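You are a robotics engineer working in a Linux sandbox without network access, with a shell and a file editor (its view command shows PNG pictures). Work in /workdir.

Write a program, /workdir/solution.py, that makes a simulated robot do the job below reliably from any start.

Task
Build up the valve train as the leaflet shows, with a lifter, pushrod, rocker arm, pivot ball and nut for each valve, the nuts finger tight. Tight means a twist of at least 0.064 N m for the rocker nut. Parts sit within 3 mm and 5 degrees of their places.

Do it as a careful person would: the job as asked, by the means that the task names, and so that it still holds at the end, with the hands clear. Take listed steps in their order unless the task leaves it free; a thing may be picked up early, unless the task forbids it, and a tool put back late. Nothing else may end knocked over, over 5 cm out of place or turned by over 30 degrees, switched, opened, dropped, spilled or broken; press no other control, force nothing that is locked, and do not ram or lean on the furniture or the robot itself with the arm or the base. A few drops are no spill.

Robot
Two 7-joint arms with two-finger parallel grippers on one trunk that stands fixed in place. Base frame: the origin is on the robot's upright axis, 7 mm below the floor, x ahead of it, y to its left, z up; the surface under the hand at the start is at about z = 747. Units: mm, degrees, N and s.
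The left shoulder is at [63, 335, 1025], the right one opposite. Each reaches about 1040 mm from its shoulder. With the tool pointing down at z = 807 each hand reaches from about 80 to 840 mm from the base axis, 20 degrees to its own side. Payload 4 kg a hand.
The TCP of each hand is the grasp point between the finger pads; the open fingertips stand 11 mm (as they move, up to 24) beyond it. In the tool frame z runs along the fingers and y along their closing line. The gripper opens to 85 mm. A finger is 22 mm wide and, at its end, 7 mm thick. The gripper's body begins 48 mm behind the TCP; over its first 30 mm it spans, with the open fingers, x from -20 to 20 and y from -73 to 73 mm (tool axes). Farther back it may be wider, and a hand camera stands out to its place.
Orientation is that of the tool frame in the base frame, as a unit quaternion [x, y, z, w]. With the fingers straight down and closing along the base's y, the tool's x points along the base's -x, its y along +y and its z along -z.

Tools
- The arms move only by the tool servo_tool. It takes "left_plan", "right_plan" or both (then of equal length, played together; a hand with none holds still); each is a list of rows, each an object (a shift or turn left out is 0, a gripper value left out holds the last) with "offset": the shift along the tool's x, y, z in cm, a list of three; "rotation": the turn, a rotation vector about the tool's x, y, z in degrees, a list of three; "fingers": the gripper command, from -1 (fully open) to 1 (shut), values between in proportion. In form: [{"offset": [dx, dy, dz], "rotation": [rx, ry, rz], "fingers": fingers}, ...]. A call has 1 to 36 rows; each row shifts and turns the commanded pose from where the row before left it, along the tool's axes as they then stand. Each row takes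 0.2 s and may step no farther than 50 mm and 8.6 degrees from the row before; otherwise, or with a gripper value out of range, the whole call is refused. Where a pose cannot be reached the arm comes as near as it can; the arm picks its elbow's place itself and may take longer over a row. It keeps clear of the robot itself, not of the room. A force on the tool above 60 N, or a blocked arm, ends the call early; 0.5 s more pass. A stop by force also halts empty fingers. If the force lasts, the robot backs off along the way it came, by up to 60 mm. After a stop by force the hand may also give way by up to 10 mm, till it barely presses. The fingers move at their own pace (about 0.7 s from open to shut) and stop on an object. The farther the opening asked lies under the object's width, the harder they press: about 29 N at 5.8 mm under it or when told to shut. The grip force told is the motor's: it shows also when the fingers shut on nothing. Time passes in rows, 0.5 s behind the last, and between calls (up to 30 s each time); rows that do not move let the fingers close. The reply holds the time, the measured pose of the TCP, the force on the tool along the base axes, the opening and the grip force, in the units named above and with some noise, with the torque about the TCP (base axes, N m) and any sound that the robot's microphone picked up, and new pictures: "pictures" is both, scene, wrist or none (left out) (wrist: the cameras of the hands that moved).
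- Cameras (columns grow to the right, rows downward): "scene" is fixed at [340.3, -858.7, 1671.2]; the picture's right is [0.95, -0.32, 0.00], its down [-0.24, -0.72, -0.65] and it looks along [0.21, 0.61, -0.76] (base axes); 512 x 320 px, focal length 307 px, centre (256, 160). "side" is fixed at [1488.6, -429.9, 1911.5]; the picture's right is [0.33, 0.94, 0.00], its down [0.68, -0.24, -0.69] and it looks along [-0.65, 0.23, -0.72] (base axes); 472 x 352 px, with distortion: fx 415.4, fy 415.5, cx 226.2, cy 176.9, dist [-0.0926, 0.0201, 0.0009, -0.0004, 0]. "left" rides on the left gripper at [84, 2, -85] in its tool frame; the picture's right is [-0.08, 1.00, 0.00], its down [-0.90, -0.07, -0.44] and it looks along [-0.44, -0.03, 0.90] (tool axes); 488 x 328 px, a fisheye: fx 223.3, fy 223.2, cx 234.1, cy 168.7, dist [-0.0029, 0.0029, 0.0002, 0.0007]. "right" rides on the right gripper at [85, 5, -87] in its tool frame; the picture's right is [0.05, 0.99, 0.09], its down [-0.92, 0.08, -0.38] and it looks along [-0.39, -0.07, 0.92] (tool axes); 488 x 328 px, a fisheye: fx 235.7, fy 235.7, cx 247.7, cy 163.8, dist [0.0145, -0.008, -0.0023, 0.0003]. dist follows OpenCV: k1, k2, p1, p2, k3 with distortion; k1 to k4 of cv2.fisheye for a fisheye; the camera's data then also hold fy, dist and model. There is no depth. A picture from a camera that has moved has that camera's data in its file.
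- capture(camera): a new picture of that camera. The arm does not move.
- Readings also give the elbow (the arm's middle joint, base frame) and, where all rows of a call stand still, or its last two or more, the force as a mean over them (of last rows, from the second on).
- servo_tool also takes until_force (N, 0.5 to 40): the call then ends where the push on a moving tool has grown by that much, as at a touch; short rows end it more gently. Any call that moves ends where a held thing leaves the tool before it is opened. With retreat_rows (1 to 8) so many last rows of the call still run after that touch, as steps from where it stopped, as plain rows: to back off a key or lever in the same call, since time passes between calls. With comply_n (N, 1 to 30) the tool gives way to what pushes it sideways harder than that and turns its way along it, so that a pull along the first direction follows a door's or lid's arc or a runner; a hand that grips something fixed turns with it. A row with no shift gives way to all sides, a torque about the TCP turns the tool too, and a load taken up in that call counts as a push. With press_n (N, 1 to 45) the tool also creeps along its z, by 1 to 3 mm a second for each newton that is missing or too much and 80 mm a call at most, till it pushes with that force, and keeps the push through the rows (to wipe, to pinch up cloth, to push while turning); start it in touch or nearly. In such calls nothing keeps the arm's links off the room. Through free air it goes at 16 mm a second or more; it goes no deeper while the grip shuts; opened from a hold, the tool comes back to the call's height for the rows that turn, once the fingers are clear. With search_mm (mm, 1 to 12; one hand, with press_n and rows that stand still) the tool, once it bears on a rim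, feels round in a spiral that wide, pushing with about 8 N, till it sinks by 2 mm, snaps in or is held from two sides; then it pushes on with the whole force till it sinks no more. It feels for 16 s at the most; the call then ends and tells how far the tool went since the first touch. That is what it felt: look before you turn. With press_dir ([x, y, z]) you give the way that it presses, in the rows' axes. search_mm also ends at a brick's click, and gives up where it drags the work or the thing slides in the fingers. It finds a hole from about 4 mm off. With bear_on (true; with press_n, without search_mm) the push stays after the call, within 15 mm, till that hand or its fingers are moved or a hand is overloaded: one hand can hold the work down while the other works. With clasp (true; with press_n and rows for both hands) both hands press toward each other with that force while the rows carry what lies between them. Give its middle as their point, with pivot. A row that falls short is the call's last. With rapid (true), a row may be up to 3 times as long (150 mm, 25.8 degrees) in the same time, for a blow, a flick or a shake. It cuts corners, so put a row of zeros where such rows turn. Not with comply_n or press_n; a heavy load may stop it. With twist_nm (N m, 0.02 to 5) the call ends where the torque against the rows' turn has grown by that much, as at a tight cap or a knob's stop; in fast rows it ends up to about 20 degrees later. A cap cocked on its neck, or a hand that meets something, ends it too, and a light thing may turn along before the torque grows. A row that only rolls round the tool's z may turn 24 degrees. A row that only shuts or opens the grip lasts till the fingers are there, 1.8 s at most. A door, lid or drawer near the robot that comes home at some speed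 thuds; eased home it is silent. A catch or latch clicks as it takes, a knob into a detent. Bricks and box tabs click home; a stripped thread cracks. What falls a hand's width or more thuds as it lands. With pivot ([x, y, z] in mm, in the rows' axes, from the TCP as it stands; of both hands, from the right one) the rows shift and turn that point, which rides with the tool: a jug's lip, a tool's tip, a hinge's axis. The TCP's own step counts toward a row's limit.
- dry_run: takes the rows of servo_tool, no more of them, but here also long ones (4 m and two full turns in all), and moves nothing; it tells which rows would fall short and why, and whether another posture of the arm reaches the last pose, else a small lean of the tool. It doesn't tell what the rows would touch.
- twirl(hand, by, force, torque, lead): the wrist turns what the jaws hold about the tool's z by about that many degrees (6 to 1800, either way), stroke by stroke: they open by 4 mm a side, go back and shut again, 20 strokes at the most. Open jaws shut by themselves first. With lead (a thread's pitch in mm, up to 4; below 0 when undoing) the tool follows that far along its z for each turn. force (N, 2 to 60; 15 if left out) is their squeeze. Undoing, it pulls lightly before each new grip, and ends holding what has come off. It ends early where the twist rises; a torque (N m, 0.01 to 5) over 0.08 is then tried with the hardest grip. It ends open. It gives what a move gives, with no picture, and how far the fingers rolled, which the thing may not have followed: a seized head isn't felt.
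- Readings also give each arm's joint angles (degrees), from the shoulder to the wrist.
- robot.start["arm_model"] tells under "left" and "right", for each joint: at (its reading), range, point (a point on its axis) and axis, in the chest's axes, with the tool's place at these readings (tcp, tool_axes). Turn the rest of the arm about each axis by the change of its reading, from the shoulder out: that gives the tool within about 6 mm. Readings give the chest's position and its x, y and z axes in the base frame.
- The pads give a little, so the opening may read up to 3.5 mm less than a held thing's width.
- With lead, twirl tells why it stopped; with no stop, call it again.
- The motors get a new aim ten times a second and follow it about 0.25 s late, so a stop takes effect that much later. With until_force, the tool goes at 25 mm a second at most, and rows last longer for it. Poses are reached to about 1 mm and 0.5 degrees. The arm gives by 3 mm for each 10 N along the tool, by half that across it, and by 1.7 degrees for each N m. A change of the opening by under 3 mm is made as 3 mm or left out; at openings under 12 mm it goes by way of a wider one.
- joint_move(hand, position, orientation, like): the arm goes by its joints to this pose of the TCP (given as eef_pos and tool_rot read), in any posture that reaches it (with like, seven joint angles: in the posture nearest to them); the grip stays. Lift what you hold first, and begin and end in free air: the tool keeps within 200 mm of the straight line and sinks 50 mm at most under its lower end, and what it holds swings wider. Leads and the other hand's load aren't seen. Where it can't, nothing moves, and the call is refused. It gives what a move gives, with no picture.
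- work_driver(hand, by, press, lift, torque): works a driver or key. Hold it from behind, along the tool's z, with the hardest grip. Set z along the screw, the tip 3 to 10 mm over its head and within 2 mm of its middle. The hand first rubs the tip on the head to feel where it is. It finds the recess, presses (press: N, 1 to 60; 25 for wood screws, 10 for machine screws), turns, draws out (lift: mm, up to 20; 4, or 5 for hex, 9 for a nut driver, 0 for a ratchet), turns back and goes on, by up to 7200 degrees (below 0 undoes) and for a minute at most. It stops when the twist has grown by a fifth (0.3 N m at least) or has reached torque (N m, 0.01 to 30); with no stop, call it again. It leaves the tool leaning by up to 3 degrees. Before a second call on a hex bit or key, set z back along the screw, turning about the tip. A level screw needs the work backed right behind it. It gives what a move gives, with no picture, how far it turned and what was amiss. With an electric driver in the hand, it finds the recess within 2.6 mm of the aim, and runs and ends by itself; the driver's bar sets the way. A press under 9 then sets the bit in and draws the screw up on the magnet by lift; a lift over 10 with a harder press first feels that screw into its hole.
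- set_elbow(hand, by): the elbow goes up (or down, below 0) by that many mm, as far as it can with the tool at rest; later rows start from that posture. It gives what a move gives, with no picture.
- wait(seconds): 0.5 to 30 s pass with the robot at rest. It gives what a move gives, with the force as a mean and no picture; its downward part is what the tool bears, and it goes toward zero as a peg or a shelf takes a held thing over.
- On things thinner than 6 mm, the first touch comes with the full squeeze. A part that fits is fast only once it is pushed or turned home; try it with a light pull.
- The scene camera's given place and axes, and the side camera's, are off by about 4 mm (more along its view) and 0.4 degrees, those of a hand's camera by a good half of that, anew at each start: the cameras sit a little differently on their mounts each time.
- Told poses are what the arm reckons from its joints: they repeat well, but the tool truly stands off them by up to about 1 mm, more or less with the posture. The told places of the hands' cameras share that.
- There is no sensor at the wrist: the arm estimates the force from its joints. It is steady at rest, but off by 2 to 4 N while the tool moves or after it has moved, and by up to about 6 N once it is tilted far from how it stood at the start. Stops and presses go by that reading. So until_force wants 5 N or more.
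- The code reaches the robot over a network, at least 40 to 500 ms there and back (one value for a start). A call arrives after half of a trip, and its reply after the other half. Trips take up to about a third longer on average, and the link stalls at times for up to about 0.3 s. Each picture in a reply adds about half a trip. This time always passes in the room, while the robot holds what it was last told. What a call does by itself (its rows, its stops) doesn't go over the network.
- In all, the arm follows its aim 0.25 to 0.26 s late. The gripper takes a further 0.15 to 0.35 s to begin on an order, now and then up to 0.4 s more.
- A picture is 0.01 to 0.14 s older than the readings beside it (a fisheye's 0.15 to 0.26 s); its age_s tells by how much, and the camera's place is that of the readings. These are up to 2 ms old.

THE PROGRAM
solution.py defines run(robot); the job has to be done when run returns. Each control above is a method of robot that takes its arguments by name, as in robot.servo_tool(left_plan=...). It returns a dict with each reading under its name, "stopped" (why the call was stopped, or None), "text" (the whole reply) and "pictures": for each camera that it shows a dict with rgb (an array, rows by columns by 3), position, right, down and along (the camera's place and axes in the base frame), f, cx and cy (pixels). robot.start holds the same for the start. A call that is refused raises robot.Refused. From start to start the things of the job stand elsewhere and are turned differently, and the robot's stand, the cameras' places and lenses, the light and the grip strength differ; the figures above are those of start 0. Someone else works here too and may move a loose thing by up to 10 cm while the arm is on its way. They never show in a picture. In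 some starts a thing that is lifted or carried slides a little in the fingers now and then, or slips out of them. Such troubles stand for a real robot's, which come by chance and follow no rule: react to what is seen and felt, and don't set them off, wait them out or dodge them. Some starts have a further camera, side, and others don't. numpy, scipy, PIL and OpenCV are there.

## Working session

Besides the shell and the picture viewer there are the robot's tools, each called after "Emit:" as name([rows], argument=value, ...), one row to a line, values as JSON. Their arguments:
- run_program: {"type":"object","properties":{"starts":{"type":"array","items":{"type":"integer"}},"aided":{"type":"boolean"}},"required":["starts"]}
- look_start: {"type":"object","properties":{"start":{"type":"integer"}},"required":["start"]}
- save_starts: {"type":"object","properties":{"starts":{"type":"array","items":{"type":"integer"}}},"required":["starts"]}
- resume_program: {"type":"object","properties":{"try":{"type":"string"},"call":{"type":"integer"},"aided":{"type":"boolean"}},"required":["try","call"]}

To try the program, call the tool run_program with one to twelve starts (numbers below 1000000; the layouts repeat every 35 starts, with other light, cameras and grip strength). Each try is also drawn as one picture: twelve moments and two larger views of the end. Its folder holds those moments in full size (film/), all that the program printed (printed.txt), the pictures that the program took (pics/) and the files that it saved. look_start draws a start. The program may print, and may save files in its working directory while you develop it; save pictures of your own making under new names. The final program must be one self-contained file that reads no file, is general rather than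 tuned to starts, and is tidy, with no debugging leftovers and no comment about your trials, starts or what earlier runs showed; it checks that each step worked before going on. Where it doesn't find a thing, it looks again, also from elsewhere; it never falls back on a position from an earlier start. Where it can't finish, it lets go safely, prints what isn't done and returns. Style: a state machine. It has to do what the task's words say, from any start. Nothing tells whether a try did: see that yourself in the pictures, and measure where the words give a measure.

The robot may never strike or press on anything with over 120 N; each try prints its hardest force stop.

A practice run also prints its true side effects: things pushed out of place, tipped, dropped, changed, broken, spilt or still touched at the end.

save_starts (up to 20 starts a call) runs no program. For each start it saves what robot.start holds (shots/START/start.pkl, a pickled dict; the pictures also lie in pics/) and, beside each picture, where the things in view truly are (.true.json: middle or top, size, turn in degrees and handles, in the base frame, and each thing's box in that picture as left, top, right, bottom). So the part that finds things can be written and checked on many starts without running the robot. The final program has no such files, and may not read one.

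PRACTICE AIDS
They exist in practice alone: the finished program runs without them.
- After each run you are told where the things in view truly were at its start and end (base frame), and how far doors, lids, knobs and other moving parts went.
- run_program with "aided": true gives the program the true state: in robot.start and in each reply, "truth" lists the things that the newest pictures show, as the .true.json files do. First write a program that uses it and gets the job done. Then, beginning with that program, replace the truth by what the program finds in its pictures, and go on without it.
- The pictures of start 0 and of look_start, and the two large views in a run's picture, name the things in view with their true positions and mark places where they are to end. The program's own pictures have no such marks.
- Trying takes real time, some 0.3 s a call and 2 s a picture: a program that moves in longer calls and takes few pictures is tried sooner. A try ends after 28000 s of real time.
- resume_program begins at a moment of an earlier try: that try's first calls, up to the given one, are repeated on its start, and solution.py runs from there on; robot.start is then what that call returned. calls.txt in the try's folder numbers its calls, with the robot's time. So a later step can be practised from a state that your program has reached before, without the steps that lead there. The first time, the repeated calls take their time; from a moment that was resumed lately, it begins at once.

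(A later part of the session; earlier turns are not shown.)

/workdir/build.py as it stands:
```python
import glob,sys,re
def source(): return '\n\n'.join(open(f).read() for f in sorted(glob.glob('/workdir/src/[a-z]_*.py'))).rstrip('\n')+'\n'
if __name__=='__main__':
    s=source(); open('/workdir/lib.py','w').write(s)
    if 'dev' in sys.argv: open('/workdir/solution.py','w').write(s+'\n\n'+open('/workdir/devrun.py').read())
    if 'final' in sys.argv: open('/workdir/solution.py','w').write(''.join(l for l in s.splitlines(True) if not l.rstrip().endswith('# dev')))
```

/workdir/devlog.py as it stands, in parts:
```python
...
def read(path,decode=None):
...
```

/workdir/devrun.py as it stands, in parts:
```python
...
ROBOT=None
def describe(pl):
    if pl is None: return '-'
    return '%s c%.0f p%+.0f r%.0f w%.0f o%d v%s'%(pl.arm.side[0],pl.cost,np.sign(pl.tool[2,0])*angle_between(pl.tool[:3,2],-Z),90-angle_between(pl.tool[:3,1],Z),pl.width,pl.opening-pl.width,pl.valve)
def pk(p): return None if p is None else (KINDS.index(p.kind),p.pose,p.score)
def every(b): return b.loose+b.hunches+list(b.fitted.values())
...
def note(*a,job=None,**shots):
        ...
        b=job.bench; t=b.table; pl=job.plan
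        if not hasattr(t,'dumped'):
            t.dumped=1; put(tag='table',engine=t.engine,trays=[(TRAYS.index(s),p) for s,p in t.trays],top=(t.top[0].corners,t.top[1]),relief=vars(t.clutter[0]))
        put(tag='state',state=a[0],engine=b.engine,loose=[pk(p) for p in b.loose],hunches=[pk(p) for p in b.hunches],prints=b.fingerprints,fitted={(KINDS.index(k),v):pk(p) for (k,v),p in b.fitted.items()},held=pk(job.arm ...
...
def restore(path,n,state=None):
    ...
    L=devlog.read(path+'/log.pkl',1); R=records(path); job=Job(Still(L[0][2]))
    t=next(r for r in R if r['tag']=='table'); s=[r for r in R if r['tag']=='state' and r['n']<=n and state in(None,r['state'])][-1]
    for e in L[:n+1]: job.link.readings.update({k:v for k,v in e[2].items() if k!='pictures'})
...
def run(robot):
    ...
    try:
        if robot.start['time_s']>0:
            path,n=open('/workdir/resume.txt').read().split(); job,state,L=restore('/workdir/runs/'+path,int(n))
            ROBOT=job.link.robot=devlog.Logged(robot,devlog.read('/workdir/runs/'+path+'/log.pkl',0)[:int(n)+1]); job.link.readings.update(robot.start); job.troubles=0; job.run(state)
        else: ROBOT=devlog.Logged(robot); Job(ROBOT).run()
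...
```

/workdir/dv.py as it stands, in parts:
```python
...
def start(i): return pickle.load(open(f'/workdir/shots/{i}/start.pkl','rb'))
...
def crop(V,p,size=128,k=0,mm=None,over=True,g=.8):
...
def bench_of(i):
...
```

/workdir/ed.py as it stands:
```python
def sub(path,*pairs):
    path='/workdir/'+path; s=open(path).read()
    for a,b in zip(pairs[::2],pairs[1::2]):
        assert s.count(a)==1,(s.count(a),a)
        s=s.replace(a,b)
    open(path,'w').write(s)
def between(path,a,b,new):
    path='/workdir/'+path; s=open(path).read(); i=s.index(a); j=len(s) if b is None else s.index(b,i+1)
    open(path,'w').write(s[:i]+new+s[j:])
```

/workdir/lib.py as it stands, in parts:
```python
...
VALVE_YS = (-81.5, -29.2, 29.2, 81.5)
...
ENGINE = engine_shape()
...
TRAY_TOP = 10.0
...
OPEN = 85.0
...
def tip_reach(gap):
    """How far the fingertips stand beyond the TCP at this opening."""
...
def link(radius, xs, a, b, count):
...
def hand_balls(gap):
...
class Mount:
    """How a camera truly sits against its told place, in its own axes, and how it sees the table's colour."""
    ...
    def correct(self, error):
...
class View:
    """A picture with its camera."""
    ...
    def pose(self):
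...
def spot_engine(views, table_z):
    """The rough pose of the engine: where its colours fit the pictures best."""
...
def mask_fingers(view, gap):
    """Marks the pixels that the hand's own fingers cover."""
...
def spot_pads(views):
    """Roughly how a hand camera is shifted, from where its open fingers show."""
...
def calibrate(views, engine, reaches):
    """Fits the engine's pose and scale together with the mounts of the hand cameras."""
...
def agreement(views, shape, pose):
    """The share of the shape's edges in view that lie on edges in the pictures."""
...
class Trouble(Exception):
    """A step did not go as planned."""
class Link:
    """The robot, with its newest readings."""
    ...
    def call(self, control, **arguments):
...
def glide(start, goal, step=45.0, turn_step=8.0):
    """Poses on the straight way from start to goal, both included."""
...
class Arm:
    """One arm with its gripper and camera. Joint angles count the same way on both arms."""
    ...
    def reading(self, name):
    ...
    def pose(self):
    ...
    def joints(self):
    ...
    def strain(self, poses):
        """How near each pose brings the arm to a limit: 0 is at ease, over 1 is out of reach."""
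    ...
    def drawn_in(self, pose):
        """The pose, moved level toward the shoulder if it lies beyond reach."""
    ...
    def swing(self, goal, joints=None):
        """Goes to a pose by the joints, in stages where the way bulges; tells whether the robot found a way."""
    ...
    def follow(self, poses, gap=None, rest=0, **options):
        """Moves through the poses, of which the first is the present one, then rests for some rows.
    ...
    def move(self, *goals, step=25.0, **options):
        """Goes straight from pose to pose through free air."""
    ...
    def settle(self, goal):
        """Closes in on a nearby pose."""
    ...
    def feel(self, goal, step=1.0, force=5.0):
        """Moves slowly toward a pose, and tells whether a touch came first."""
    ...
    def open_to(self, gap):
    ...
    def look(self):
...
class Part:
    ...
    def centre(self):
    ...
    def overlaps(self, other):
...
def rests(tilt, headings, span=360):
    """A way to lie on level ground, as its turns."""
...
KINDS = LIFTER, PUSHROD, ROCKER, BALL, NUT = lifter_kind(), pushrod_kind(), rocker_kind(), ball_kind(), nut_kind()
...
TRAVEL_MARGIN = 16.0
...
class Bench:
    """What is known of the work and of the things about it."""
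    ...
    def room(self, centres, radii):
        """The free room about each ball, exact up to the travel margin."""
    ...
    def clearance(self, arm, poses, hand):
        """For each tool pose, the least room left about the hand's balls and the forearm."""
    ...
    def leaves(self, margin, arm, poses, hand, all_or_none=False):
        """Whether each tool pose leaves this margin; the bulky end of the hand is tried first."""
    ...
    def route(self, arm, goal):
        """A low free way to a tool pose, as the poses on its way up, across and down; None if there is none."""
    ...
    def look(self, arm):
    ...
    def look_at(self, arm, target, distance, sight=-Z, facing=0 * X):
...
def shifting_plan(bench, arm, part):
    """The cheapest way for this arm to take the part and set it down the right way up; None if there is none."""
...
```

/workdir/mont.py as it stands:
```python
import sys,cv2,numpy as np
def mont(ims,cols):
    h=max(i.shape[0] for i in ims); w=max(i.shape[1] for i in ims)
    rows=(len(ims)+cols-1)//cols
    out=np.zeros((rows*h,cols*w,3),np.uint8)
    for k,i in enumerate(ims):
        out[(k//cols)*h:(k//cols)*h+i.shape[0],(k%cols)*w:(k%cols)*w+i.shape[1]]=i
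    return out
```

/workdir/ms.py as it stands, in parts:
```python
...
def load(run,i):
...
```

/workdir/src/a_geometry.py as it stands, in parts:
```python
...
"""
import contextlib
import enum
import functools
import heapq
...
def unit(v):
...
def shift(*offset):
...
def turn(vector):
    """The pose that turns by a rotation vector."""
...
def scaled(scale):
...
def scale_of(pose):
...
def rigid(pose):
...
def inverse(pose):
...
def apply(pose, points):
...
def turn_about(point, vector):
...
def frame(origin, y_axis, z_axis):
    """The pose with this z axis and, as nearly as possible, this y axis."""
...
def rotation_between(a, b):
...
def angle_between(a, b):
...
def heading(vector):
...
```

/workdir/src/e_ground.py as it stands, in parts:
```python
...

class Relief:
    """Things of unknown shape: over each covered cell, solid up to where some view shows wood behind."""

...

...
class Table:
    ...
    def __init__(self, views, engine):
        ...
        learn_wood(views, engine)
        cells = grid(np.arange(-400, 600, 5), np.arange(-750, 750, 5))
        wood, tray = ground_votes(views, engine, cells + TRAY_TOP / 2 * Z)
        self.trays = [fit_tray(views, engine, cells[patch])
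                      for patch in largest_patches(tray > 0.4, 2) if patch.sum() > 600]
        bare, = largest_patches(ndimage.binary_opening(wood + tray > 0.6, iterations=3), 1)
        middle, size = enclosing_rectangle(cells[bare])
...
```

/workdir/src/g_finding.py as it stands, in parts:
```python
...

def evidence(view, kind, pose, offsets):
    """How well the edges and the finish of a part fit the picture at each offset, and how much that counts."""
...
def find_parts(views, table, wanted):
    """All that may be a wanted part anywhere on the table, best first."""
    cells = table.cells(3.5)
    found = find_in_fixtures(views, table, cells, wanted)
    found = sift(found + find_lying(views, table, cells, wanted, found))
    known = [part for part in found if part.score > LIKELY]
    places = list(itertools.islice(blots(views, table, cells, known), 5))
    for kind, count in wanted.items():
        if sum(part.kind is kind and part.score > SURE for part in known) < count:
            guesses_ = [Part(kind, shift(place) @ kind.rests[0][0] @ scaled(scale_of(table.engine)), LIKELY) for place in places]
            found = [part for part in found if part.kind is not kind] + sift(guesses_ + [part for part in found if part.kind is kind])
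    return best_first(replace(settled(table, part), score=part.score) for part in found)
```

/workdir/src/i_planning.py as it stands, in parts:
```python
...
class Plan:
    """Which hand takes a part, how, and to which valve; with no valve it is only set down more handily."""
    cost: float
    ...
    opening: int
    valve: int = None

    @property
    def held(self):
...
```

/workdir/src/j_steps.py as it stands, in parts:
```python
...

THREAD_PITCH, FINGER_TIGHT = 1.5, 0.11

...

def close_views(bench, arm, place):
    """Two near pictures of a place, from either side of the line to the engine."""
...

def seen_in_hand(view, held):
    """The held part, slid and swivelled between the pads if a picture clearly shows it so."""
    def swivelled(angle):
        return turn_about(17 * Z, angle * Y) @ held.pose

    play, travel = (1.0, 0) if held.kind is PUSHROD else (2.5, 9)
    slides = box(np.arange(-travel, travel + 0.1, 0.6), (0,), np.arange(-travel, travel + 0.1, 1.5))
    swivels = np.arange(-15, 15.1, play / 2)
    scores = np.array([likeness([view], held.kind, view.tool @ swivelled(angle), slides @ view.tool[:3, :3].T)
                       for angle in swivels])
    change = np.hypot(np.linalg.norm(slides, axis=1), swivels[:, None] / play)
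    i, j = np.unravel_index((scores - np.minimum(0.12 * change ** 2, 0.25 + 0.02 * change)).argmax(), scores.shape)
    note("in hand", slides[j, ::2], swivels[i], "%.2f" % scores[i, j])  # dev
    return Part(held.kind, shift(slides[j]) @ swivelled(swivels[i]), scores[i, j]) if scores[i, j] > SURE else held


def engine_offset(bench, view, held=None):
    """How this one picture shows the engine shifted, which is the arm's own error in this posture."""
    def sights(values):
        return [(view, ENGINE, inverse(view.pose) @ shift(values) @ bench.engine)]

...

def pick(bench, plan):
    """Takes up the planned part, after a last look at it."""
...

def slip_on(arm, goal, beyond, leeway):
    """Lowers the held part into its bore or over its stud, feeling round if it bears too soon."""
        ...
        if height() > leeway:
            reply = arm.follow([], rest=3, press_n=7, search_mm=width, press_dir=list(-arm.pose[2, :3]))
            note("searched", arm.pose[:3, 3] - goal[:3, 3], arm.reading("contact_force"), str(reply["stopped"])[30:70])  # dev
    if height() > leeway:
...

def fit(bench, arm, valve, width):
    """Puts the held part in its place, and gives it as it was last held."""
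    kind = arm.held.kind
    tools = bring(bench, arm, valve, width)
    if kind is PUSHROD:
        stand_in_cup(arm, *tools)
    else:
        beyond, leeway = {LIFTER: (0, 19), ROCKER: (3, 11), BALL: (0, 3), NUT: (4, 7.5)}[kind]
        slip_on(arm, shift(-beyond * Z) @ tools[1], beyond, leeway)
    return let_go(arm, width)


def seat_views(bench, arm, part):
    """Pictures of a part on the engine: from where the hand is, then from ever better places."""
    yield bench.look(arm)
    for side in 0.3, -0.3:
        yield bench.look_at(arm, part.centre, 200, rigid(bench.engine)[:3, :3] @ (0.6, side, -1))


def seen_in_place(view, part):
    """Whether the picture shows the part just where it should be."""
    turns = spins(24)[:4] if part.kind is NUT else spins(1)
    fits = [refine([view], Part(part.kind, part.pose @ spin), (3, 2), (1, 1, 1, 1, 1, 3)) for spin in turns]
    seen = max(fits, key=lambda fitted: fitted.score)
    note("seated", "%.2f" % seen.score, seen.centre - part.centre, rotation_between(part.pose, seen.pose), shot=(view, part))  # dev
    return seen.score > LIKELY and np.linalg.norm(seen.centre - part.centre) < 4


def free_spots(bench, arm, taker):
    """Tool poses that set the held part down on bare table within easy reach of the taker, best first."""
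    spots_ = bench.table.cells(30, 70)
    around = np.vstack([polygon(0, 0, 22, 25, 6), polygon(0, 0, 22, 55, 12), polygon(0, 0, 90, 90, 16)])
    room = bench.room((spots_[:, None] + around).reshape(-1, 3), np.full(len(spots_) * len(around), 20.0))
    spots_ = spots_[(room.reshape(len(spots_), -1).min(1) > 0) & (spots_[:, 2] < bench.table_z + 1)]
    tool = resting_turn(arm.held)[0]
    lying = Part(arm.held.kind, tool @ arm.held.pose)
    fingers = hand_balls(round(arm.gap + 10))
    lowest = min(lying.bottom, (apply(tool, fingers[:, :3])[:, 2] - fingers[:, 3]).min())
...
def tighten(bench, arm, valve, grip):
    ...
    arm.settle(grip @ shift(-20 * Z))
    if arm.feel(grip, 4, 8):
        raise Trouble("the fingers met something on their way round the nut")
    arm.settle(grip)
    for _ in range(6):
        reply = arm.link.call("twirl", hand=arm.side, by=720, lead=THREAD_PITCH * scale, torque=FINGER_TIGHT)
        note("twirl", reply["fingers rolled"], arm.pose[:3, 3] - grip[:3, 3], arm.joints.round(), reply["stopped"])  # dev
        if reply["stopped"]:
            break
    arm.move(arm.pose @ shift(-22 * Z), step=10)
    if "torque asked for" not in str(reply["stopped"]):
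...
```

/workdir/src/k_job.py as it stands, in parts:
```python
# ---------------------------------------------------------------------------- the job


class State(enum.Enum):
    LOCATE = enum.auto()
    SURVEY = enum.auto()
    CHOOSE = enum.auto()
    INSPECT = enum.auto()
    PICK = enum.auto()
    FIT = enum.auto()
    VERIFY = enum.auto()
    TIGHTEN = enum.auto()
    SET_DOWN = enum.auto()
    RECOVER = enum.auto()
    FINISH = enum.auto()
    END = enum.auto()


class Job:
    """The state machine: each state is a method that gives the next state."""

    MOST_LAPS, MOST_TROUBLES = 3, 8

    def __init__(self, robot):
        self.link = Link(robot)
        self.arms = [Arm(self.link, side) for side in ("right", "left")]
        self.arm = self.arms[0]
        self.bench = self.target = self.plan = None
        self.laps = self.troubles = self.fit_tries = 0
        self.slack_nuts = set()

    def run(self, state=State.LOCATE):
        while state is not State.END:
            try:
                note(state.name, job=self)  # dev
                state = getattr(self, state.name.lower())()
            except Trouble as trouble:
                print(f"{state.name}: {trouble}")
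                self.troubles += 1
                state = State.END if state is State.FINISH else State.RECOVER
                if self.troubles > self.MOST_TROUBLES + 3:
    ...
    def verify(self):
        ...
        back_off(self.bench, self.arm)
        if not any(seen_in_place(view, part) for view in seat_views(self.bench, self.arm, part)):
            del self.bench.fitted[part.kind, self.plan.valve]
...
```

```bash
cd /workdir && cat > e1.py <<'EOF'
from ed import *
sub('src/a_geometry.py','import contextlib\n','import contextlib\nimport copy\n')
sub('src/e_ground.py','''        cells = grid(np.arange(-400, 600, 5), np.arange(-750, 750, 5))
        wood, tray = ground_votes(views, engine, cells + TRAY_TOP / 2 * Z)
        self.trays = [fit_tray(views, engine, cells[patch])
                      for patch in largest_patches(tray > 0.4, 2) if patch.sum() > 600]
''','''        self.trays = find_trays(views, engine)
        cells = TABLE_CELLS
        wood, tray = ground_votes(views, engine, cells + TRAY_TOP / 2 * Z)
''','''class Relief:''','''def find_trays(views, engine):
    patches = largest_patches(ground_votes(views, engine, TABLE_CELLS + TRAY_TOP / 2 * Z)[1] > 0.4, 2)
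    return [fit_tray(views, engine, TABLE_CELLS[patch]) for patch in patches if patch.sum() > 600]


class Relief:''','''the table


def largest''','''the table

TABLE_CELLS = grid(np.arange(-400, 600, 5), np.arange(-750, 750, 5))


def largest''')
sub('src/g_finding.py','''            guesses_ = [Part(kind, shift(place) @ kind.rests[0][0] @ scaled(scale_of(table.engine)), LIKELY) for place in places]
            found = [part for part in found if part.kind is not kind] + sift(guesses_ + [part for part in found if part.kind is kind])
''','''            rest = kind.rests[0][0] @ scaled(scale_of(table.engine))
            own = [Part(kind, shift(place) @ rest, LIKELY) for place in places] + of_kind(kind, found)
            found = [part for part in found if part.kind is not kind] + sift(own)
''','''def evidence(''','''def of_kind(kind, parts):
    return [part for part in parts if part.kind is kind]


def evidence(''')
sub('src/i_planning.py','''    """Which hand takes a part, how, and to which valve; with no valve it is only set down more handily."""''',
'''    """Which hand takes a part, how, and to which valve; with no valve it is only set down or pushed aside."""''',
'''    valve: int = None
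''','''    valve: int = None
    push: np.ndarray = None
''')
open('src/i_planning.py','a').write('''

def pushes(part, way):
    """Tool poses in which the shut fingers stand just behind a part, with their costs."""
    leans = np.vstack([0 * Z, *(polygon(0, 0, 0, 7 * step, 8 * step) for step in range(1, 8))])
    tools = np.concatenate([turn(lean) @ frame(0 * Z, way, -Z) @ spins(12) for lean in leans])
    axes = frame(0 * Z, way, Z)[:3, :3]
    tips = box((-11, 0, 11), (-6.5, 6.5), tip_reach(0) - np.arange(0, 16, 5)) @ tools[:, :3, :3].swapaxes(1, 2) @ axes
    corners = apply(part.pose, part.kind.shape.corners) @ axes
    lowest = tips[..., 2].min(1)
    ahead = np.where(tips[..., 2] < lowest[:, None] + np.ptp(corners[:, 2]) - 2, tips[..., 1], -np.inf)
    face = np.where(ahead > ahead.max(1, keepdims=True) - 2, tips[..., 0], np.nan)
    left, right = np.nanmin(face, 1), np.nanmax(face, 1)
    behind = corners[:, 0].mean(), corners[:, 1].min() - 5, part.bottom + TIP_CLEARANCE
    tools[:, :3, 3] = (behind - np.column_stack([(left + right) / 2, ahead.max(1), lowest])) @ axes.T
    costs = lean_cost(tools) + 2 * (22 - right + left)
    asides = np.array([0, -3, 3, -6, 6])
    return (np.concatenate([shift(aside * axes[:, 0]) @ tools for aside in asides]),
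            (costs + 2 * np.abs(asides[:, None])).ravel())


def pushing_plan(bench, arm, part):
    """A short push with this arm's shut fingers that brings the part where it can be taken; None if there is none."""
    without, hand = copy.copy(bench), hand_balls(0)
    without.loose = [other for other in bench.loose if other is not part]
    ways = polygon(0, 0, 0, 1, 8) @ rigid(bench.engine)[:3, :3].T
    for length, way in itertools.product((35, 70, 120), ways):
        track = np.concatenate([part.core + along * way + 2 * Z for along in range(0, length + 1, 5)])
        if without.room(track, np.zeros(len(track))).min() < 1 or distance_from(*bench.table.top, track).max() > -20:
            continue
        tools, costs = pushes(part, way)
        free = np.maximum(arm.strain(hover_over(tools)), arm.strain(shift(length * way) @ tools)) < 0.95
        for share in 1, 0.5, 0.15:
            free[free] = bench.leaves(2, arm, hover_over(tools[free], share), hand)
        for along in range(length, -1, -10):
            free[free] = without.leaves(1, arm, shift(along * way + Z) @ tools[free], hand)
        moved = Part(part.kind, shift(length * way) @ part.pose)
        moved.pose = shift(sunk(bench.table, moved) * Z) @ moved.pose
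        if free.any() and next(free_grasps(without, arm, moved, (0,)), None):
            best = np.where(free, costs, np.inf).argmin()
            return Plan(costs[best] + length, arm, part, tools[best], 0, 0, push=length * way)
    return None
''')
between('src/j_steps.py','def pick(bench, plan):','def slip_on','''@contextlib.contextmanager
def retreating(arm, pose, gap):
    """Should the step go wrong, sets the fingers to this gap and draws the tool back to this pose."""
    try:
        yield
    except Trouble:
        with contextlib.suppress(Trouble):
            arm.open_to(gap)
            arm.move(pose, step=10)
        raise


def aim(bench, plan):
    """Goes over the planned part, and gives the planned tool pose as a last look corrects it."""
    arm, part = plan.arm, plan.part
    arm.open_to(plan.opening)
    bench.travel(arm, [hover_over(plan.tool)])
    view = bench.look(arm)
    seen = seen_again(view, part)
    note("hover", seen.centre - part.centre, "%.2f" % seen.score, shot=(view, seen))  # dev
    bench.fingerprints += list(fingertips(plan.tool, np.array(plan.opening)))
    if seen.score < DOUBTFUL:
        raise Trouble(f"the {part.kind.name} is no longer where it was")
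    steepness = unit(view.eye - part.centre)[2] ** 2
    slant = unit((view.eye - part.centre) * (1, 1, 0))
    moved = seen.centre - part.centre
    return shift(moved - (1 - steepness) * (moved @ slant) * slant) @ plan.tool


def reach_down(bench, plan, tool):
    """Lowers the fingers to the tool pose, setting its height by touch if it is near the ground, and gives it."""
    arm, drop, lower = plan.arm, bench.drop(tool, plan.opening), 0.0
    arm.move(hover_over(tool, 0.8))
    blocked = arm.feel(hover_over(tool, 0.1), 5, 8) and arm.feel(hover_over(tool, 0.1), 2, 8)
    if drop < 3 and not blocked:
        arm.settle(shift(3 * Z) @ tool)
        if arm.feel(shift(-(drop + 4) * Z) @ tool):
            lower = tool[2, 3] - drop - arm.pose[2, 3]
    note("touch", "%.1f %.1f" % (drop, lower), blocked)  # dev
    if blocked or lower < -3:
        raise Trouble(f"the fingers met something above the {plan.part.kind.name}")
    tool = shift(-lower * Z) @ tool
    arm.settle(tool)
    return tool


def take(bench, plan, tool):
    """Shuts the fingers on the planned part, with the tool at this pose."""
    arm = plan.arm
    with retreating(arm, hover_over(tool), plan.opening):
        tool = reach_down(bench, plan, tool)
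        error = (inverse(arm.pose) @ tool)[:3, 3] * (1, 0, 1)
        arm.open_to(0)
        note("gap %.1f of %.1f" % (arm.gap, plan.width), arm.reading("contact_force"))  # dev
        check_grip(arm, plan.width)
    arm.held = Part(plan.part.kind, shift(error) @ plan.held.pose)


def lift(bench, plan):
    """Lifts the part just taken off the ground or out of its sleeve."""
    arm, axis = plan.arm, plan.part.pose[:3, 2]
    if plan.part.kind is not PUSHROD:
        arm.move(shift(10 * Z) @ arm.pose, step=10)
    elif abs(axis[2]) > 0.8:
        arm.move(shift(42 * axis * np.sign(axis[2])) @ arm.pose, step=10)
    else:
        arm.move(arm.drawn_in(shift(150 * Z) @ arm.pose), step=10)
        view = bench.look(arm)
        check_grip(arm, plan.width)
        arm.held = seen_in_hand(view, arm.held)
        note("lifted", shot=(view, Part(arm.held.kind, view.tool @ arm.held.pose)))  # dev


def push_aside(bench, plan):
    arm, tool = plan.arm, aim(bench, plan)
    with retreating(arm, hover_over(tool), 0):
        arm.feel(shift(plan.push) @ reach_down(bench, plan, tool), 4, 10)
    note("pushed", arm.pose[:3, 3] - tool[:3, 3])  # dev
    arm.move(shift(3 * Z - 4 * unit(plan.push)) @ arm.pose)
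    back_off(bench, arm)


def low_stops(bench, arm, goal):
    """Tool poses just above the table on the way to a high goal, from which a part would not fall far; best first."""
    sink = Part(arm.held.kind, goal @ arm.held.pose).bottom - bench.table_z - 45
    offsets = np.vstack([polygon(0, 0, -sink, radius, 16) for radius in (90, 130, 170)])
    poses = np.array([shift(offset) @ goal for offset in offsets])
    before, after, direct = (np.linalg.norm((a - b)[..., :2, 3], axis=-1)
                             for a, b in ((poses, arm.pose), (poses, goal), (goal, arm.pose)))
    useful = (sink > 100) & (before < direct) & (after < direct - 40) & (arm.strain(poses) < 0.9)
    for i in np.argsort(before + 1.5 * after):
        if useful[i] and bench.clearance(arm, poses[i], arm.hand)[0] >= TRAVEL_MARGIN - 1:
            yield poses[i]


def bring(bench, arm, valve, width):
    """Brings the held part over its seat, and gives the tool's poses for putting it there."""
    stations = on_valve(bench.engine, valve, FITTINGS[arm.held.kind].stations)
    options = itertools.islice(seatings(bench, arm, arm.held, width, [valve], 1.0), 5)
    goals = [stations[0] @ spin @ inverse(arm.held.pose) for _, _, spin in options]
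    for stop in itertools.islice(low_stops(bench, arm, goals[0]) if goals else (), 3):
        if bench.route(arm, stop):
            bench.travel(arm, [stop])
            break
    stations = stations @ inverse(stations[0]) @ bench.travel(arm, goals) @ arm.held.pose
    view = bench.look(arm)
    check_grip(arm, width)
    arm.held = seen_in_hand(view, arm.held)
    offset = engine_offset(bench, view, arm.held)
    note("over seat", shot=(view, Part(arm.held.kind, view.tool @ arm.held.pose), offset @ bench.engine))  # dev
    tools = offset @ stations @ inverse(arm.held.pose)
    if np.linalg.norm(rotation_between(arm.pose, tools[0])) > 10:
        raise Trouble(f"the {arm.held.kind.name} has turned in the fingers")
    arm.settle(tools[0])
    return tools


''')
between('src/j_steps.py','def seen_in_hand','def engine_offset','''def seen_in_hand(view, held):
    """The held part, slid and swivelled between the pads if a picture clearly shows it so."""
    def swivelled(angle):
        return turn_about(17 * Z, angle * Y) @ held.pose

    play, travel = (1.0, 0) if held.kind is PUSHROD else (2.5, 9)
    slides = box(np.arange(-travel, travel + 0.1, 0.6), (0,), np.arange(-travel, travel + 0.1, 1.5))
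    for swivels in np.arange(-15, 15.1, play / 2), np.arange(-90, 90.1, play):
        scores = np.array([likeness([view], held.kind, view.tool @ swivelled(angle), slides @ view.tool[:3, :3].T)
                           for angle in swivels])
        change = np.hypot(np.linalg.norm(slides, axis=1), swivels[:, None] / play)
        doubt = np.minimum(0.12 * change ** 2, np.minimum(0.25 + 0.02 * change, 0.45 + 0.001 * change))
        i, j = np.unravel_index((scores - doubt).argmax(), scores.shape)
        note("in hand", slides[j, ::2], swivels[i], "%.2f" % scores[i, j])  # dev
        if scores[i, j] > SURE:
            return Part(held.kind, shift(slides[j]) @ swivelled(swivels[i]), scores[i, j])
    return held


''')
sub('src/j_steps.py','''            reply = arm.follow([], rest=3, press_n=7''','''            arm.follow([], rest=3, press_n=7''',
''', str(reply["stopped"])[30:70])''',''', str(arm.link.readings["stopped"])[30:70])''')
between('src/j_steps.py','def fit(bench','def free_spots','''def fit(bench, arm, valve, width):
    """Puts the held part in its place, and gives it as it was last held."""
    kind = arm.held.kind
    tools = bring(bench, arm, valve, width)
    with retreating(arm, tools[0], 0):
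        if kind is PUSHROD:
            stand_in_cup(arm, *tools)
        else:
            beyond, leeway = {LIFTER: (0, 19), ROCKER: (3, 11), BALL: (0, 3), NUT: (4, 7.5)}[kind]
            slip_on(arm, shift(-beyond * Z) @ tools[1], beyond, leeway)
    return let_go(arm, width)


def seated(bench, kind, valve):
    """A part as it sits once it has been put on."""
    ways = FITTINGS[kind]
    return Part(kind, on_valve(bench.engine, valve, ways.stations[-1] if kind is NUT else ways.seat), SURE)


def seat_views(bench, arm, part):
    """Pictures of a part on the engine: from where the hand is, then from ever better places."""
    yield bench.look(arm)
    for side in 0.3, -0.3:
        with contextlib.suppress(Trouble):
            yield bench.look_at(arm, part.centre, 200, rigid(bench.engine)[:3, :3] @ (0.6, side, -1))


def seen_in_place(view, part, needed):
    """Whether the picture shows the part just where it should be."""
    turns = spins(24)[:4] if part.kind is NUT else spins(1)
    fits = [refine([view], Part(part.kind, part.pose @ spin), (3, 2), (1, 1, 1, 1, 1, 3)) for spin in turns]
    seen = best_first(fits)[0]
    note("seated", "%.2f" % seen.score, seen.centre - part.centre, rotation_between(part.pose, seen.pose), shot=(view, part))  # dev
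    return seen.score > needed and np.linalg.norm(seen.centre - part.centre) < 4


''')
sub('src/j_steps.py','''    if arm.feel(grip, 4, 8):
        raise Trouble("the fingers met something on their way round the nut")
    arm.settle(grip)
    for _ in range(6):
        reply = arm.link.call("twirl", hand=arm.side, by=720, lead=THREAD_PITCH * scale, torque=FINGER_TIGHT)
        note("twirl", reply["fingers rolled"], arm.pose[:3, 3] - grip[:3, 3], arm.joints.round(), reply["stopped"])  # dev
        if reply["stopped"]:
            break
''','''    with retreating(arm, grip @ shift(-22 * Z), 30 * scale):
        if arm.feel(grip, 4, 8):
            raise Trouble("the fingers met something on their way round the nut")
        arm.settle(grip)
        for _ in range(6):
            reply = arm.link.call("twirl", hand=arm.side, by=720, lead=THREAD_PITCH * scale, torque=FINGER_TIGHT)
            note("twirl", reply["fingers rolled"], arm.pose[:3, 3] - grip[:3, 3], arm.joints.round(), reply["stopped"])  # dev
            if reply["stopped"]:
                break
''')
open('src/k_job.py','w').write('''# ---------------------------------------------------------------------------- the job


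class State(enum.Enum):
    LOCATE = enum.auto()
    SURVEY = enum.auto()
    RECOUNT = enum.auto()
    CHOOSE = enum.auto()
    INSPECT = enum.auto()
    PUSH = enum.auto()
    PICK = enum.auto()
    SET_DOWN = enum.auto()
    FIT = enum.auto()
    VERIFY = enum.auto()
    REGRIP = enum.auto()
    TIGHTEN = enum.auto()
    RECOVER = enum.auto()
    FINISH = enum.auto()
    END = enum.auto()


class Job:
    """The state machine: each state is a method that gives the next state."""

    MOST_LAPS, MOST_FIT_TRIES, MOST_SETBACKS = 6, 4, 12

    def __init__(self, robot):
        self.link = Link(robot)
        self.arms = [Arm(self.link, side) for side in ("right", "left")]
        self.arm = self.arms[0]
        self.bench = self.target = self.plan = None
        self.views = [View(robot.start["pictures"]["scene"], Mount()), *(arm.first_view for arm in self.arms)]
        self.laps = self.setbacks = self.fit_tries = 0
        self.slack_nuts = set()

    def run(self, state=State.LOCATE):
        while state is not State.END:
            try:
                note(state.name, job=self)  # dev
                state = getattr(self, state.name.lower())()
            except Trouble as trouble:
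                print(f"{state.name}: {trouble}")
                self.setbacks += 1
                state = State.RECOVER if self.setbacks <= self.MOST_SETBACKS + 3 else State.FINISH

    def open_valves(self, kind):
        return [valve for valve in range(len(VALVE_YS)) if (kind, valve) not in self.bench.fitted]

    def wanted(self):
        return {kind: len(self.open_valves(kind)) for kind in KINDS if self.open_valves(kind)}

    def record(self, kind, valve, part):
        """Notes that this part, or none, sits in a valve's seat for its kind."""
        self.bench.fitted.pop((kind, valve), None)
        self.slack_nuts.discard(valve)
        if part:
            self.bench.fitted[kind, valve] = part
            if kind is NUT:
                self.slack_nuts.add(valve)

    def employ(self, arm):
        """Parks the other arm, so that only one is ever over the table."""
        if arm is not self.arm:
            self.bench.travel(self.arm, [parked(self.bench, self.arm)])
            self.arm = arm
        return arm

    def plan_for(self, part):
        for planner in functools.partial(direct_plan, valves=self.open_valves(part.kind)), shifting_plan, pushing_plan:
            plans = [plan for arm in self.arms if (plan := planner(self.bench, arm, part))]
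            if plans:
                return min(plans, key=lambda plan: plan.cost + 8 * (plan.arm is not self.arm))
        return None

    def locate(self):
        """Finds the engine roughly in the pictures at hand."""
        self.bench = Bench(spot_engine(self.views, TABLE_HEIGHT)[0])
        for arm in self.arms:
            arm.swing(parked(self.bench, arm))
        return State.SURVEY

    def survey(self):
        """Looks over the whole table for the engine, the trays and the parts still wanted."""
        bench = self.bench
        views = [view for arm in self.arms for view in tour(bench, self.employ(arm), self.laps)]
        self.laps += 1
        if bench.table is None:
            self.views = self.views[:3] + views[self.laps % 3::3]
            views += [arm.first_view for arm in self.arms]
            measure_bench(bench, views)
        elif len(trays := find_trays(views, bench.engine)) >= len(bench.table.trays):
            bench.table.trays = trays
        take_stock(bench, views, self.wanted())
        return State.RECOUNT if self.setbacks and self.plan else State.CHOOSE

    def recount(self):
        """Looks at the row of seats being filled: a lost part may have dropped into one, or upset another."""
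        kind = self.plan.part.kind
        for valve in self.open_valves(NUT) + sorted(self.slack_nuts) if kind is NUT else range(len(VALVE_YS)):
            part = seated(self.bench, kind, valve)
            needed = SURE if valve in self.open_valves(kind) else DOUBTFUL
            arm = self.employ(min(self.arms, key=lambda arm: np.linalg.norm(arm.shoulder - self.bench.engine[:3, 3])))
            there = any(seen_in_place(view, part, needed) for view in seat_views(self.bench, arm, part))
            self.record(kind, valve, part if there else None)
        return State.CHOOSE

    def choose(self):
        """Picks what comes next, in the leaflet's order."""
        if self.setbacks > self.MOST_SETBACKS or not (self.wanted() or self.slack_nuts):
            return State.FINISH
        if self.slack_nuts:
            return State.TIGHTEN
        parts = of_kind(next(iter(self.wanted())), self.bench.loose + self.bench.hunches)
        if not parts:
            return State.SURVEY if self.laps < self.MOST_LAPS else State.FINISH
        self.target = max(parts, key=lambda part: (min(part.score, SURE), part is self.target, abs(part.centre[1])))
        return State.INSPECT

    def inspect(self):
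        """Measures the chosen part from near by, and plans how to take it."""
        bench, guess = self.bench, self.target
        plan = self.plan_for(guess) if guess in bench.loose and guess.score > LIKELY else None
        arm = plan.arm if plan else min(self.arms, key=lambda arm: np.linalg.norm(arm.shoulder - guess.centre))
        try:
            views = close_views(bench, self.employ(arm), guess.centre)
        finally:
            (bench.loose if guess in bench.loose else bench.hunches).remove(guess)
        found = search(bench, views, guess.kind, guess.centre, 20)
        note("inspect", guess.kind.name, guess.centre, "%.2f" % guess.score, [(p.centre - guess.centre, round(p.score, 2)) for p in found[:2]],  # dev
             shot=(views[0], (found or [guess])[0]), shot2=(views[1], (found or [guess])[0]))  # dev
        if not found or found[0].score < min(0.6, 0.68 - 0.04 * self.laps):
            known = len(bench.loose)
            found = search(bench, views, guess.kind, guess.centre, 130, 3)
            bench.loose = sift(bench.loose + [part for part in found if part.score > SURE])
            note("wide", [(p.centre, round(p.score, 2)) for p in found])  # dev
            vanished = guess.score >= SURE and len(bench.loose) <= known
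            return State.SURVEY if vanished and not self.laps else State.CHOOSE
        self.target = found[0]
        bench.loose = [part for part in bench.loose if not part.overlaps(self.target)] + [self.target]
        plan = self.plan_for(self.target)
        if plan is None:
            self.target.score = min(guess.score, SURE) - 0.1
            raise Trouble(f"no way to take the {guess.kind.name}")
        note("plan", describe(plan))  # dev
        self.plan = plan
        return State.PICK if plan.push is None else State.PUSH

    def push(self):
        """Pushes a part out of a place that leaves the fingers no room."""
        self.employ(self.plan.arm)
        push_aside(self.bench, self.plan)
        self.target.pose = shift(self.plan.push) @ self.target.pose
        self.setbacks += 1
        return State.CHOOSE

    def pick(self):
        self.employ(self.plan.arm)
        take(self.bench, self.plan, aim(self.bench, self.plan))
        self.bench.loose.remove(self.target)
        self.fit_tries = 0
        lift(self.bench, self.plan)
        inject(self)  # dev
        return State.SET_DOWN if self.plan.valve is None else State.FIT

    def set_down(self):
        """Lays the held part where it can be taken afresh."""
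        kind = self.arm.held.kind
        seats = [seated(self.bench, kind, valve).centre for valve in self.open_valves(kind)]
        taker = min(self.arms, key=lambda arm: np.linalg.norm(seats - arm.shoulder, axis=1).min())
        self.target = set_down(self.bench, self.arm, taker)
        self.bench.loose.append(self.target)
        back_off(self.bench, self.arm)
        self.setbacks += 1
        return State.CHOOSE

    def fit(self):
        self.fit_tries += 1
        part = fit(self.bench, self.arm, self.plan.valve, self.plan.width)
        self.plan = replace(self.plan, part=part, tool=self.arm.pose, opening=round(self.arm.gap))
        self.target = seated(self.bench, part.kind, self.plan.valve)
        if part.kind is NUT:
            self.target.pose = self.target.pose @ turn(heading((inverse(self.target.pose) @ part.pose)[:3, 0]) * Z)
        self.record(part.kind, self.plan.valve, self.target)
        return State.VERIFY

    def verify(self):
        """Looks whether the part just put on sits right; a nut that stays doubtful is judged by tightening it."""
        part = self.target
        with contextlib.suppress(Trouble):
            back_off(self.bench, self.arm)
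        if any(seen_in_place(view, part, LIKELY) for view in seat_views(self.bench, self.arm, part)):
            self.laps = self.setbacks = 0
            return State.CHOOSE
        print(f"VERIFY: the {part.kind.name} does not show in its place")
        self.setbacks += 1
        return State.CHOOSE if part.kind is NUT and self.fit_tries > 1 else State.REGRIP

    def regrip(self):
        """Takes a part that has not gone home again where it was let go."""
        plan, stations = self.plan, FITTINGS[self.target.kind].stations
        self.arm.open_to(plan.opening)
        try:
            self.bench.travel(self.arm, [hover_over(plan.tool)])
            take(self.bench, plan, plan.tool)
        except Trouble as trouble:
            print(f"REGRIP: {trouble}")
            return State.SURVEY
        finally:
            self.record(self.target.kind, plan.valve, None)
        self.arm.move(shift((stations[0] - stations[-1])[2, 3] * Z) @ self.arm.pose, step=4)
        return self.next_with_held()

    def tighten(self):
        valve = min(self.slack_nuts)
        grips = [(cost + 10 * (arm is not self.arm), arm, grip) for arm in self.arms
                 for cost, grip in nut_grips(self.bench, arm, valve, self.bench.fitted[NUT, valve])]
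        if not grips:
            raise Trouble("no hand can reach the nut from above")
        _, arm, grip = min(grips, key=lambda choice: choice[0])
        note("lean %.0f" % angle_between(grip[:3, 2], -Z), arm.side)  # dev
        tighten(self.bench, self.employ(arm), valve, grip)
        self.slack_nuts.remove(valve)
        self.bench.fitted[NUT, valve].pose = on_valve(self.bench.engine, valve, FITTINGS[NUT].seat)
        self.laps = self.setbacks = 0
        return State.CHOOSE

    def next_with_held(self):
        worth_trying = self.fit_tries < self.MOST_FIT_TRIES and self.setbacks <= self.MOST_SETBACKS
        return State.FIT if self.plan.valve is not None and worth_trying else State.SET_DOWN

    def recover(self):
        """Gets clear after a step went wrong; if the held part is gone, the whole table is looked over again."""
        arm, lost = self.arm, False
        if arm.held:
            arm.open_to(0)
            if lost := not grips_width(arm, self.plan.width):
                let_go(arm, max(arm.gap, self.plan.width))
        with contextlib.suppress(Trouble):
            back_off(self.bench, arm)
        if self.bench.table is None:
            return State.LOCATE if self.laps < self.MOST_LAPS else State.FINISH
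        if arm.held:
            return self.next_with_held()
        return State.SURVEY if lost or self.setbacks % 4 == 0 else State.CHOOSE

    def finish(self):
        """Lets go of what is held, clears the hands and tells what is left undone."""
        arm = self.arm
        with contextlib.suppress(Trouble):
            if arm.held:
                arm.feel(shift((self.bench.table_z - arm.pose[2, 3]) * Z) @ arm.pose, 4, 8)
                let_go(arm, arm.gap)
                back_off(self.bench, arm)
        with contextlib.suppress(Trouble):
            self.bench.travel(arm, [parked(self.bench, arm)])
        for kind, count in self.wanted().items():
            print(f"Not done: {count} x {kind.name} not put on")
        for valve in self.slack_nuts:
            print(f"Not done: the nut of valve {valve + 1} is not tight")
        return State.END


def run(robot):
    Job(robot).run()
''')
sub('src/j_steps.py','def close_views(','''def measure_bench(bench, views):
    """Measures the engine, the cameras' mounts and the table from pictures taken with open fingers."""
    for mount in {view.mount for view in views}:
        mount.correct(spot_pads([view for view in views if view.mount is mount]))
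    for view in views:
        mask_fingers(view, OPEN)
    engine = calibrate(views, bench.engine, (10, 8, 6, 4, 3, 2, 2, 1.5))
    note("engine", engine[:3, 3], "s%.3f" % scale_of(engine), agreement(views, ENGINE, engine))  # dev
    if agreement(views, ENGINE, engine) < 0.5:
        raise Trouble("the engine does not show clearly")
    bench.engine, bench.table = engine, Table(views, engine)


def take_stock(bench, views, wanted):
    """Notes where the wanted parts lie, and other places worth a look, among them where parts lay before."""
    for view in views:
        view.screens = bench.table.screens
    found = find_parts(views, bench.table, wanted) if wanted else []
    earlier = [replace(part, score=0.6) for part in bench.loose if part.score > SURE]
    bench.loose, bench.hunches = [], []
    for kind, count in wanted.items():
        parts = sift(of_kind(kind, found + earlier))
        bench.loose += parts[:count]
        bench.hunches += parts[count:count + 5]
    note("found", [(p.kind.name[:3], round(p.score, 2)) for p in found if p.score < 0.7], len(found))  # dev


def close_views(''','THREAD_PITCH, FINGER_TIGHT = 1.5, 0.11','TABLE_HEIGHT, THREAD_PITCH, FINGER_TIGHT = 740, 1.5, 0.11')
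sub('devrun.py','''def pk(p)''','''def inject(job):
    """drop tests: config in /workdir/inject.json, by kind -> how many of the picks are dropped"""
    import json
    if ROBOT is None or not os.path.exists('/workdir/inject.json'): return
    cfg=json.load(open('/workdir/inject.json')); arm=job.arm; k=arm.held.kind; done=inject.__dict__.setdefault('done',{})
    key=(k.name,len(job.open_valves(k)))
    if key in done or key[1] not in cfg.get(k.name,[]): return
    done[key]=1; rng=np.random.default_rng(int(abs(arm.pose[0,3])*10)+cfg.get('seed',0))
    for _ in range(30):
        to=unit((job.bench.engine-arm.pose)[:3,3]*(1,1,0))
        goal=shift(rng.uniform(-50,50,3)*(1,1,0)+40*to+rng.uniform(20,60)*Z)@arm.pose
        if arm.strain(goal)[0]<.9 and job.bench.route(arm,goal) and distance_from(*job.bench.table.top,goal[None,:3,3]*(1,1,0)+job.bench.table_z*Z)[0]<-70: break
    else: return
    job.bench.travel(arm,[goal]); note('INJECT drop',k.name,arm.pose[:3,3])
    arm.follow(glide(arm.pose,shift(rng.uniform(-8,8,3))@arm.pose,2),gap=min(arm.gap+25,85),rest=2)
    raise Trouble('injected drop')
def pk(p)''',"pl.opening-pl.width,pl.valve)","pl.opening-pl.width,pl.valve)+('' if pl.push is None else ' push %s'%pl.push.round())",
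"if not hasattr(t,'dumped'):\n            t.dumped=1;","if getattr(t,'dumped',None) is not t.trays:\n            t.dumped=t.trays;",
"t=next(r for r in R if r['tag']=='table')","t=[r for r in R if r['tag']=='table' and r['n']<=n][-1]","job.troubles=0;","job.setbacks=min(job.setbacks,1); job.laps=0; state=State[mode[0]] if mode else state;",
"path,n=open('/workdir/resume.txt').read().split()","path,n,*mode=open('/workdir/resume.txt').read().split()")
EOF
python e1.py && python build.py dev && python -c "import solution" && cat t16.py && python t19.py 18:15 | cut -c1-200 | head -30
```

```text
from dv import *
from multiprocessing import Pool
def one(i):
    cv2.setNumThreads(1); V,b,arms=bench_of(i); t=time.time(); out=[]; ims=[]
    for k in KINDS:
        for p in [q for q in b.loose if q.kind is k]:
            t1=time.time(); pl=[direct_plan(b,a,p,[1,2,0,3]) for a in arms]
            c=min([x.cost for x in pl if x],default=99)
            if c>55 or len(sys.argv)==2:
                st=[shifting_plan(b,a,p) for a in arms]
                out.append('%d %s %s s%.2f tilt%d | %s | %s | %.1fs'%(i,k.name[:3],apply(inverse(b.engine),p.centre).round(),p.score,angle_between(p.pose[:3,2],Z),' ; '.join(describe(x) for x in pl),' ; '.join(describe(x) for x in st),time.time()-t1))
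                if not any(st): ims.append(label(crop(V,p,size=200,mm=60,over=False),'%d %s'%(i,k.name[:3])))
        b.loose=[q for q in b.loose if q.kind is not k]
        for v in range(4): b.fitted[k,v]=Part(k,on_valve(b.engine,v,FITTINGS[k].seat),1)
    return '\n'.join(out+['   (%d: %.0fs)'%(i,time.time()-t)]),ims
R=Pool(2).map(one,list(map(int,sys.argv[1:])) or sorted(SURV)); print('\n'.join(r[0] for r in R))
ims=sum((r[1] for r in R),[])
if ims: cv2.imwrite('v/a.png',mont(ims,8))
('lifter', 'absent') [-0.09 -0.08 -0.06 -0.    0.06  0.07  0.15]
('lifter', 'other') [0.   0.51 0.8  0.91 0.92 1.01 1.1  1.13]
('lifter', 'own') [0.5  0.53 0.54 0.97 0.98]
('nut', 'absent') [-0.21 -0.08  0.08  0.14  0.15  0.16  0.18  0.19]
('nut', 'other') [-0.12 -0.09  0.    0.15  0.47  0.67  0.69  0.69  0.69  0.79  1.05  1.08]
('pivot ball', 'absent') [0.03 0.04 0.06 0.06 0.07 0.09]
('pivot ball', 'other') [0.23 0.49 0.5  0.7  0.75 0.75]
('pivot ball', 'own') [0.9  0.91 0.91 0.93]
('pushrod', 'absent') [-0.1  -0.1  -0.06 -0.05 -0.01  0.01]
('pushrod', 'other') [0.53 0.56 0.58 0.62 0.65 0.66]
('pushrod', 'own') [0.52 0.63 0.66 0.73]
('rocker arm', 'absent') [-0.15 -0.14 -0.07 -0.03 -0.02  0.01]
('rocker arm', 'other') [1.07 1.09 1.23 1.24 1.24 1.28]
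('rocker arm', 'own') [0.97 1.35 1.41 1.44]
```

```bash
cd /workdir && python - <<'EOF'
from ed import *
sub('src/j_steps.py','def seen_in_place(view, part, needed):','def seen_in_place(view, part):','seen.score > needed and','seen.score > 0.42 and')
sub('src/k_job.py','''            needed = SURE if valve in self.open_valves(kind) else DOUBTFUL
''','','seen_in_place(view, part, needed)','seen_in_place(view, part)','seen_in_place(view, part, LIKELY)','seen_in_place(view, part)')
sub('t16.py',"st=[shifting_plan(b,a,p) for a in arms]","st=[shifting_plan(b,a,p) for a in arms]; st=st if any(st) else [pushing_plan(b,a,p) for a in arms]","if c>55 or len(sys.argv)==2","if c>98 or len(sys.argv)==2")
EOF
python t16.py 30 34 2>&1 | cut -c1-220
```

```text
30 nut [ 83. -95.  16.] s0.72 tilt90 | - ; - | - ; r c94 p-28 r-4 w0 o0 vNone push [23. 27.  0.] | 22.0s
30 nut [  18. -128.   16.] s0.63 tilt90 | - ; - | l c180 p+49 r-47 w0 o0 vNone push [-120.  -10.    0.] ; r c91 p-35 r-30 w0 o0 vNone push [-23. -27.   0.] | 38.2s
   (30: 90s)
34 piv [77. 39. 14.] s0.89 tilt0 | - ; - | - ; - | 53.9s
   (34: 92s)
```

```bash
cd /workdir && cat > t31.py <<'EOF'
from dv import *
V,b,arms=bench_of(34)
for k in KINDS[:3]:
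    b.loose=[q for q in b.loose if q.kind is not k]
    for v in range(4): b.fitted[k,v]=Part(k,on_valve(b.engine,v,FITTINGS[k].seat),1)
p=min(of_kind(BALL,b.loose),key=lambda p:np.linalg.norm(apply(inverse(b.engine),p.centre)-(77,39,14)))
print(b.engine[:3,3],heading(b.engine[:3,0]),scale_of(b.engine))
rel=b.table.clutter[0]
for y in (-120,-40,40,120,200): print(y,[int(rel.heights[int((x-rel.low[0])/10),int((y-rel.low[1])/10)]) for x in range(90,330,20)])
without=copy.copy(b); without.loose=[q for q in b.loose if q is not p]; hand=hand_balls(0)
for arm in arms:
  for way in polygon(0,0,0,1,8)@rigid(b.engine)[:3,:3].T:
    length=35
    track = np.concatenate([p.core + along * way + 2 * Z for along in range(0, length + 1, 5)])
    tools,costs=pushes(p,way); free=arm.strain(hover_over(tools))<.95; n=[free.sum()]
    for share in 1,.5,.15: free[free]=b.leaves(2,arm,hover_over(tools[free],share),hand); n.append(free.sum())
    for along in 0,10,20,35,70,120: free[free]=without.leaves(1,arm,shift(along*way+Z)@tools[free],hand); n.append(free.sum())
    print(arm.side,round(heading(way)-heading(b.engine[:3,0])),without.room(track,np.zeros(len(track))).min().round(1),*n)
im=[cv2.imread(f) for f in sorted(glob.glob('shots/34/pics/*_s*.png'))]
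cv2.imwrite('v/a.png',mont([cv2.resize(i,(640,420)) for i in im]+[cv2.resize(crop(V,p,size=420,mm=150,over=True),(640,420))],2))
EOF
python t31.py
```

```text
[ 484.37 -106.34  735.78] -3.260951333725228 1.0736057348144898
-120 [0, 0, 0, 0, 0, 0, 0, 0, 0, 0, 0, 0]
-40 [0, 0, 0, 0, 0, 0, 0, 0, 0, 0, 0, 0]
40 [0, 0, 0, 50, 50, 0, 169, 205, 70, 50, 40, 20]
120 [0, 0, 0, 46, 82, 118, 154, 189, 225, 261, 297, 60]
200 [0, 0, 0, 31, 67, 103, 139, 174, 210, 246, 282, 318]
left 0 4.4 7205 0 0 0 0 0 0 0 0 0
left 45 4.4 6804 1 0 0 0 0 0 0 0 0
left 90 4.4 6369 21 0 0 0 0 0 0 0 0
left 135 -11.5 6158 29 0 0 0 0 0 0 0 0
left 180 -11.5 6182 89 17 0 0 0 0 0 0 0
left -135 -11.5 6575 129 34 18 10 2 0 0 0 0
left -90 4.4 6960 60 12 3 1 0 0 0 0 0
left -45 4.4 7187 10 0 0 0 0 0 0 0 0
right 0 4.4 8912 24 0 0 0 0 0 0 0 0
right 45 4.4 8948 311 23 0 0 0 0 0 0 0
right 90 4.4 8576 599 281 86 47 40 25 5 0 0
right 135 -11.5 8188 943 611 409 357 166 29 0 0 0
right 180 -11.5 7802 736 480 251 211 93 24 0 0 0
right -135 -11.5 7802 457 196 76 56 37 14 0 0 0
right -90 4.4 8138 202 24 1 0 0 0 0 0 0
right -45 4.4 8555 95 0 0 0 0 0 0 0 0
```

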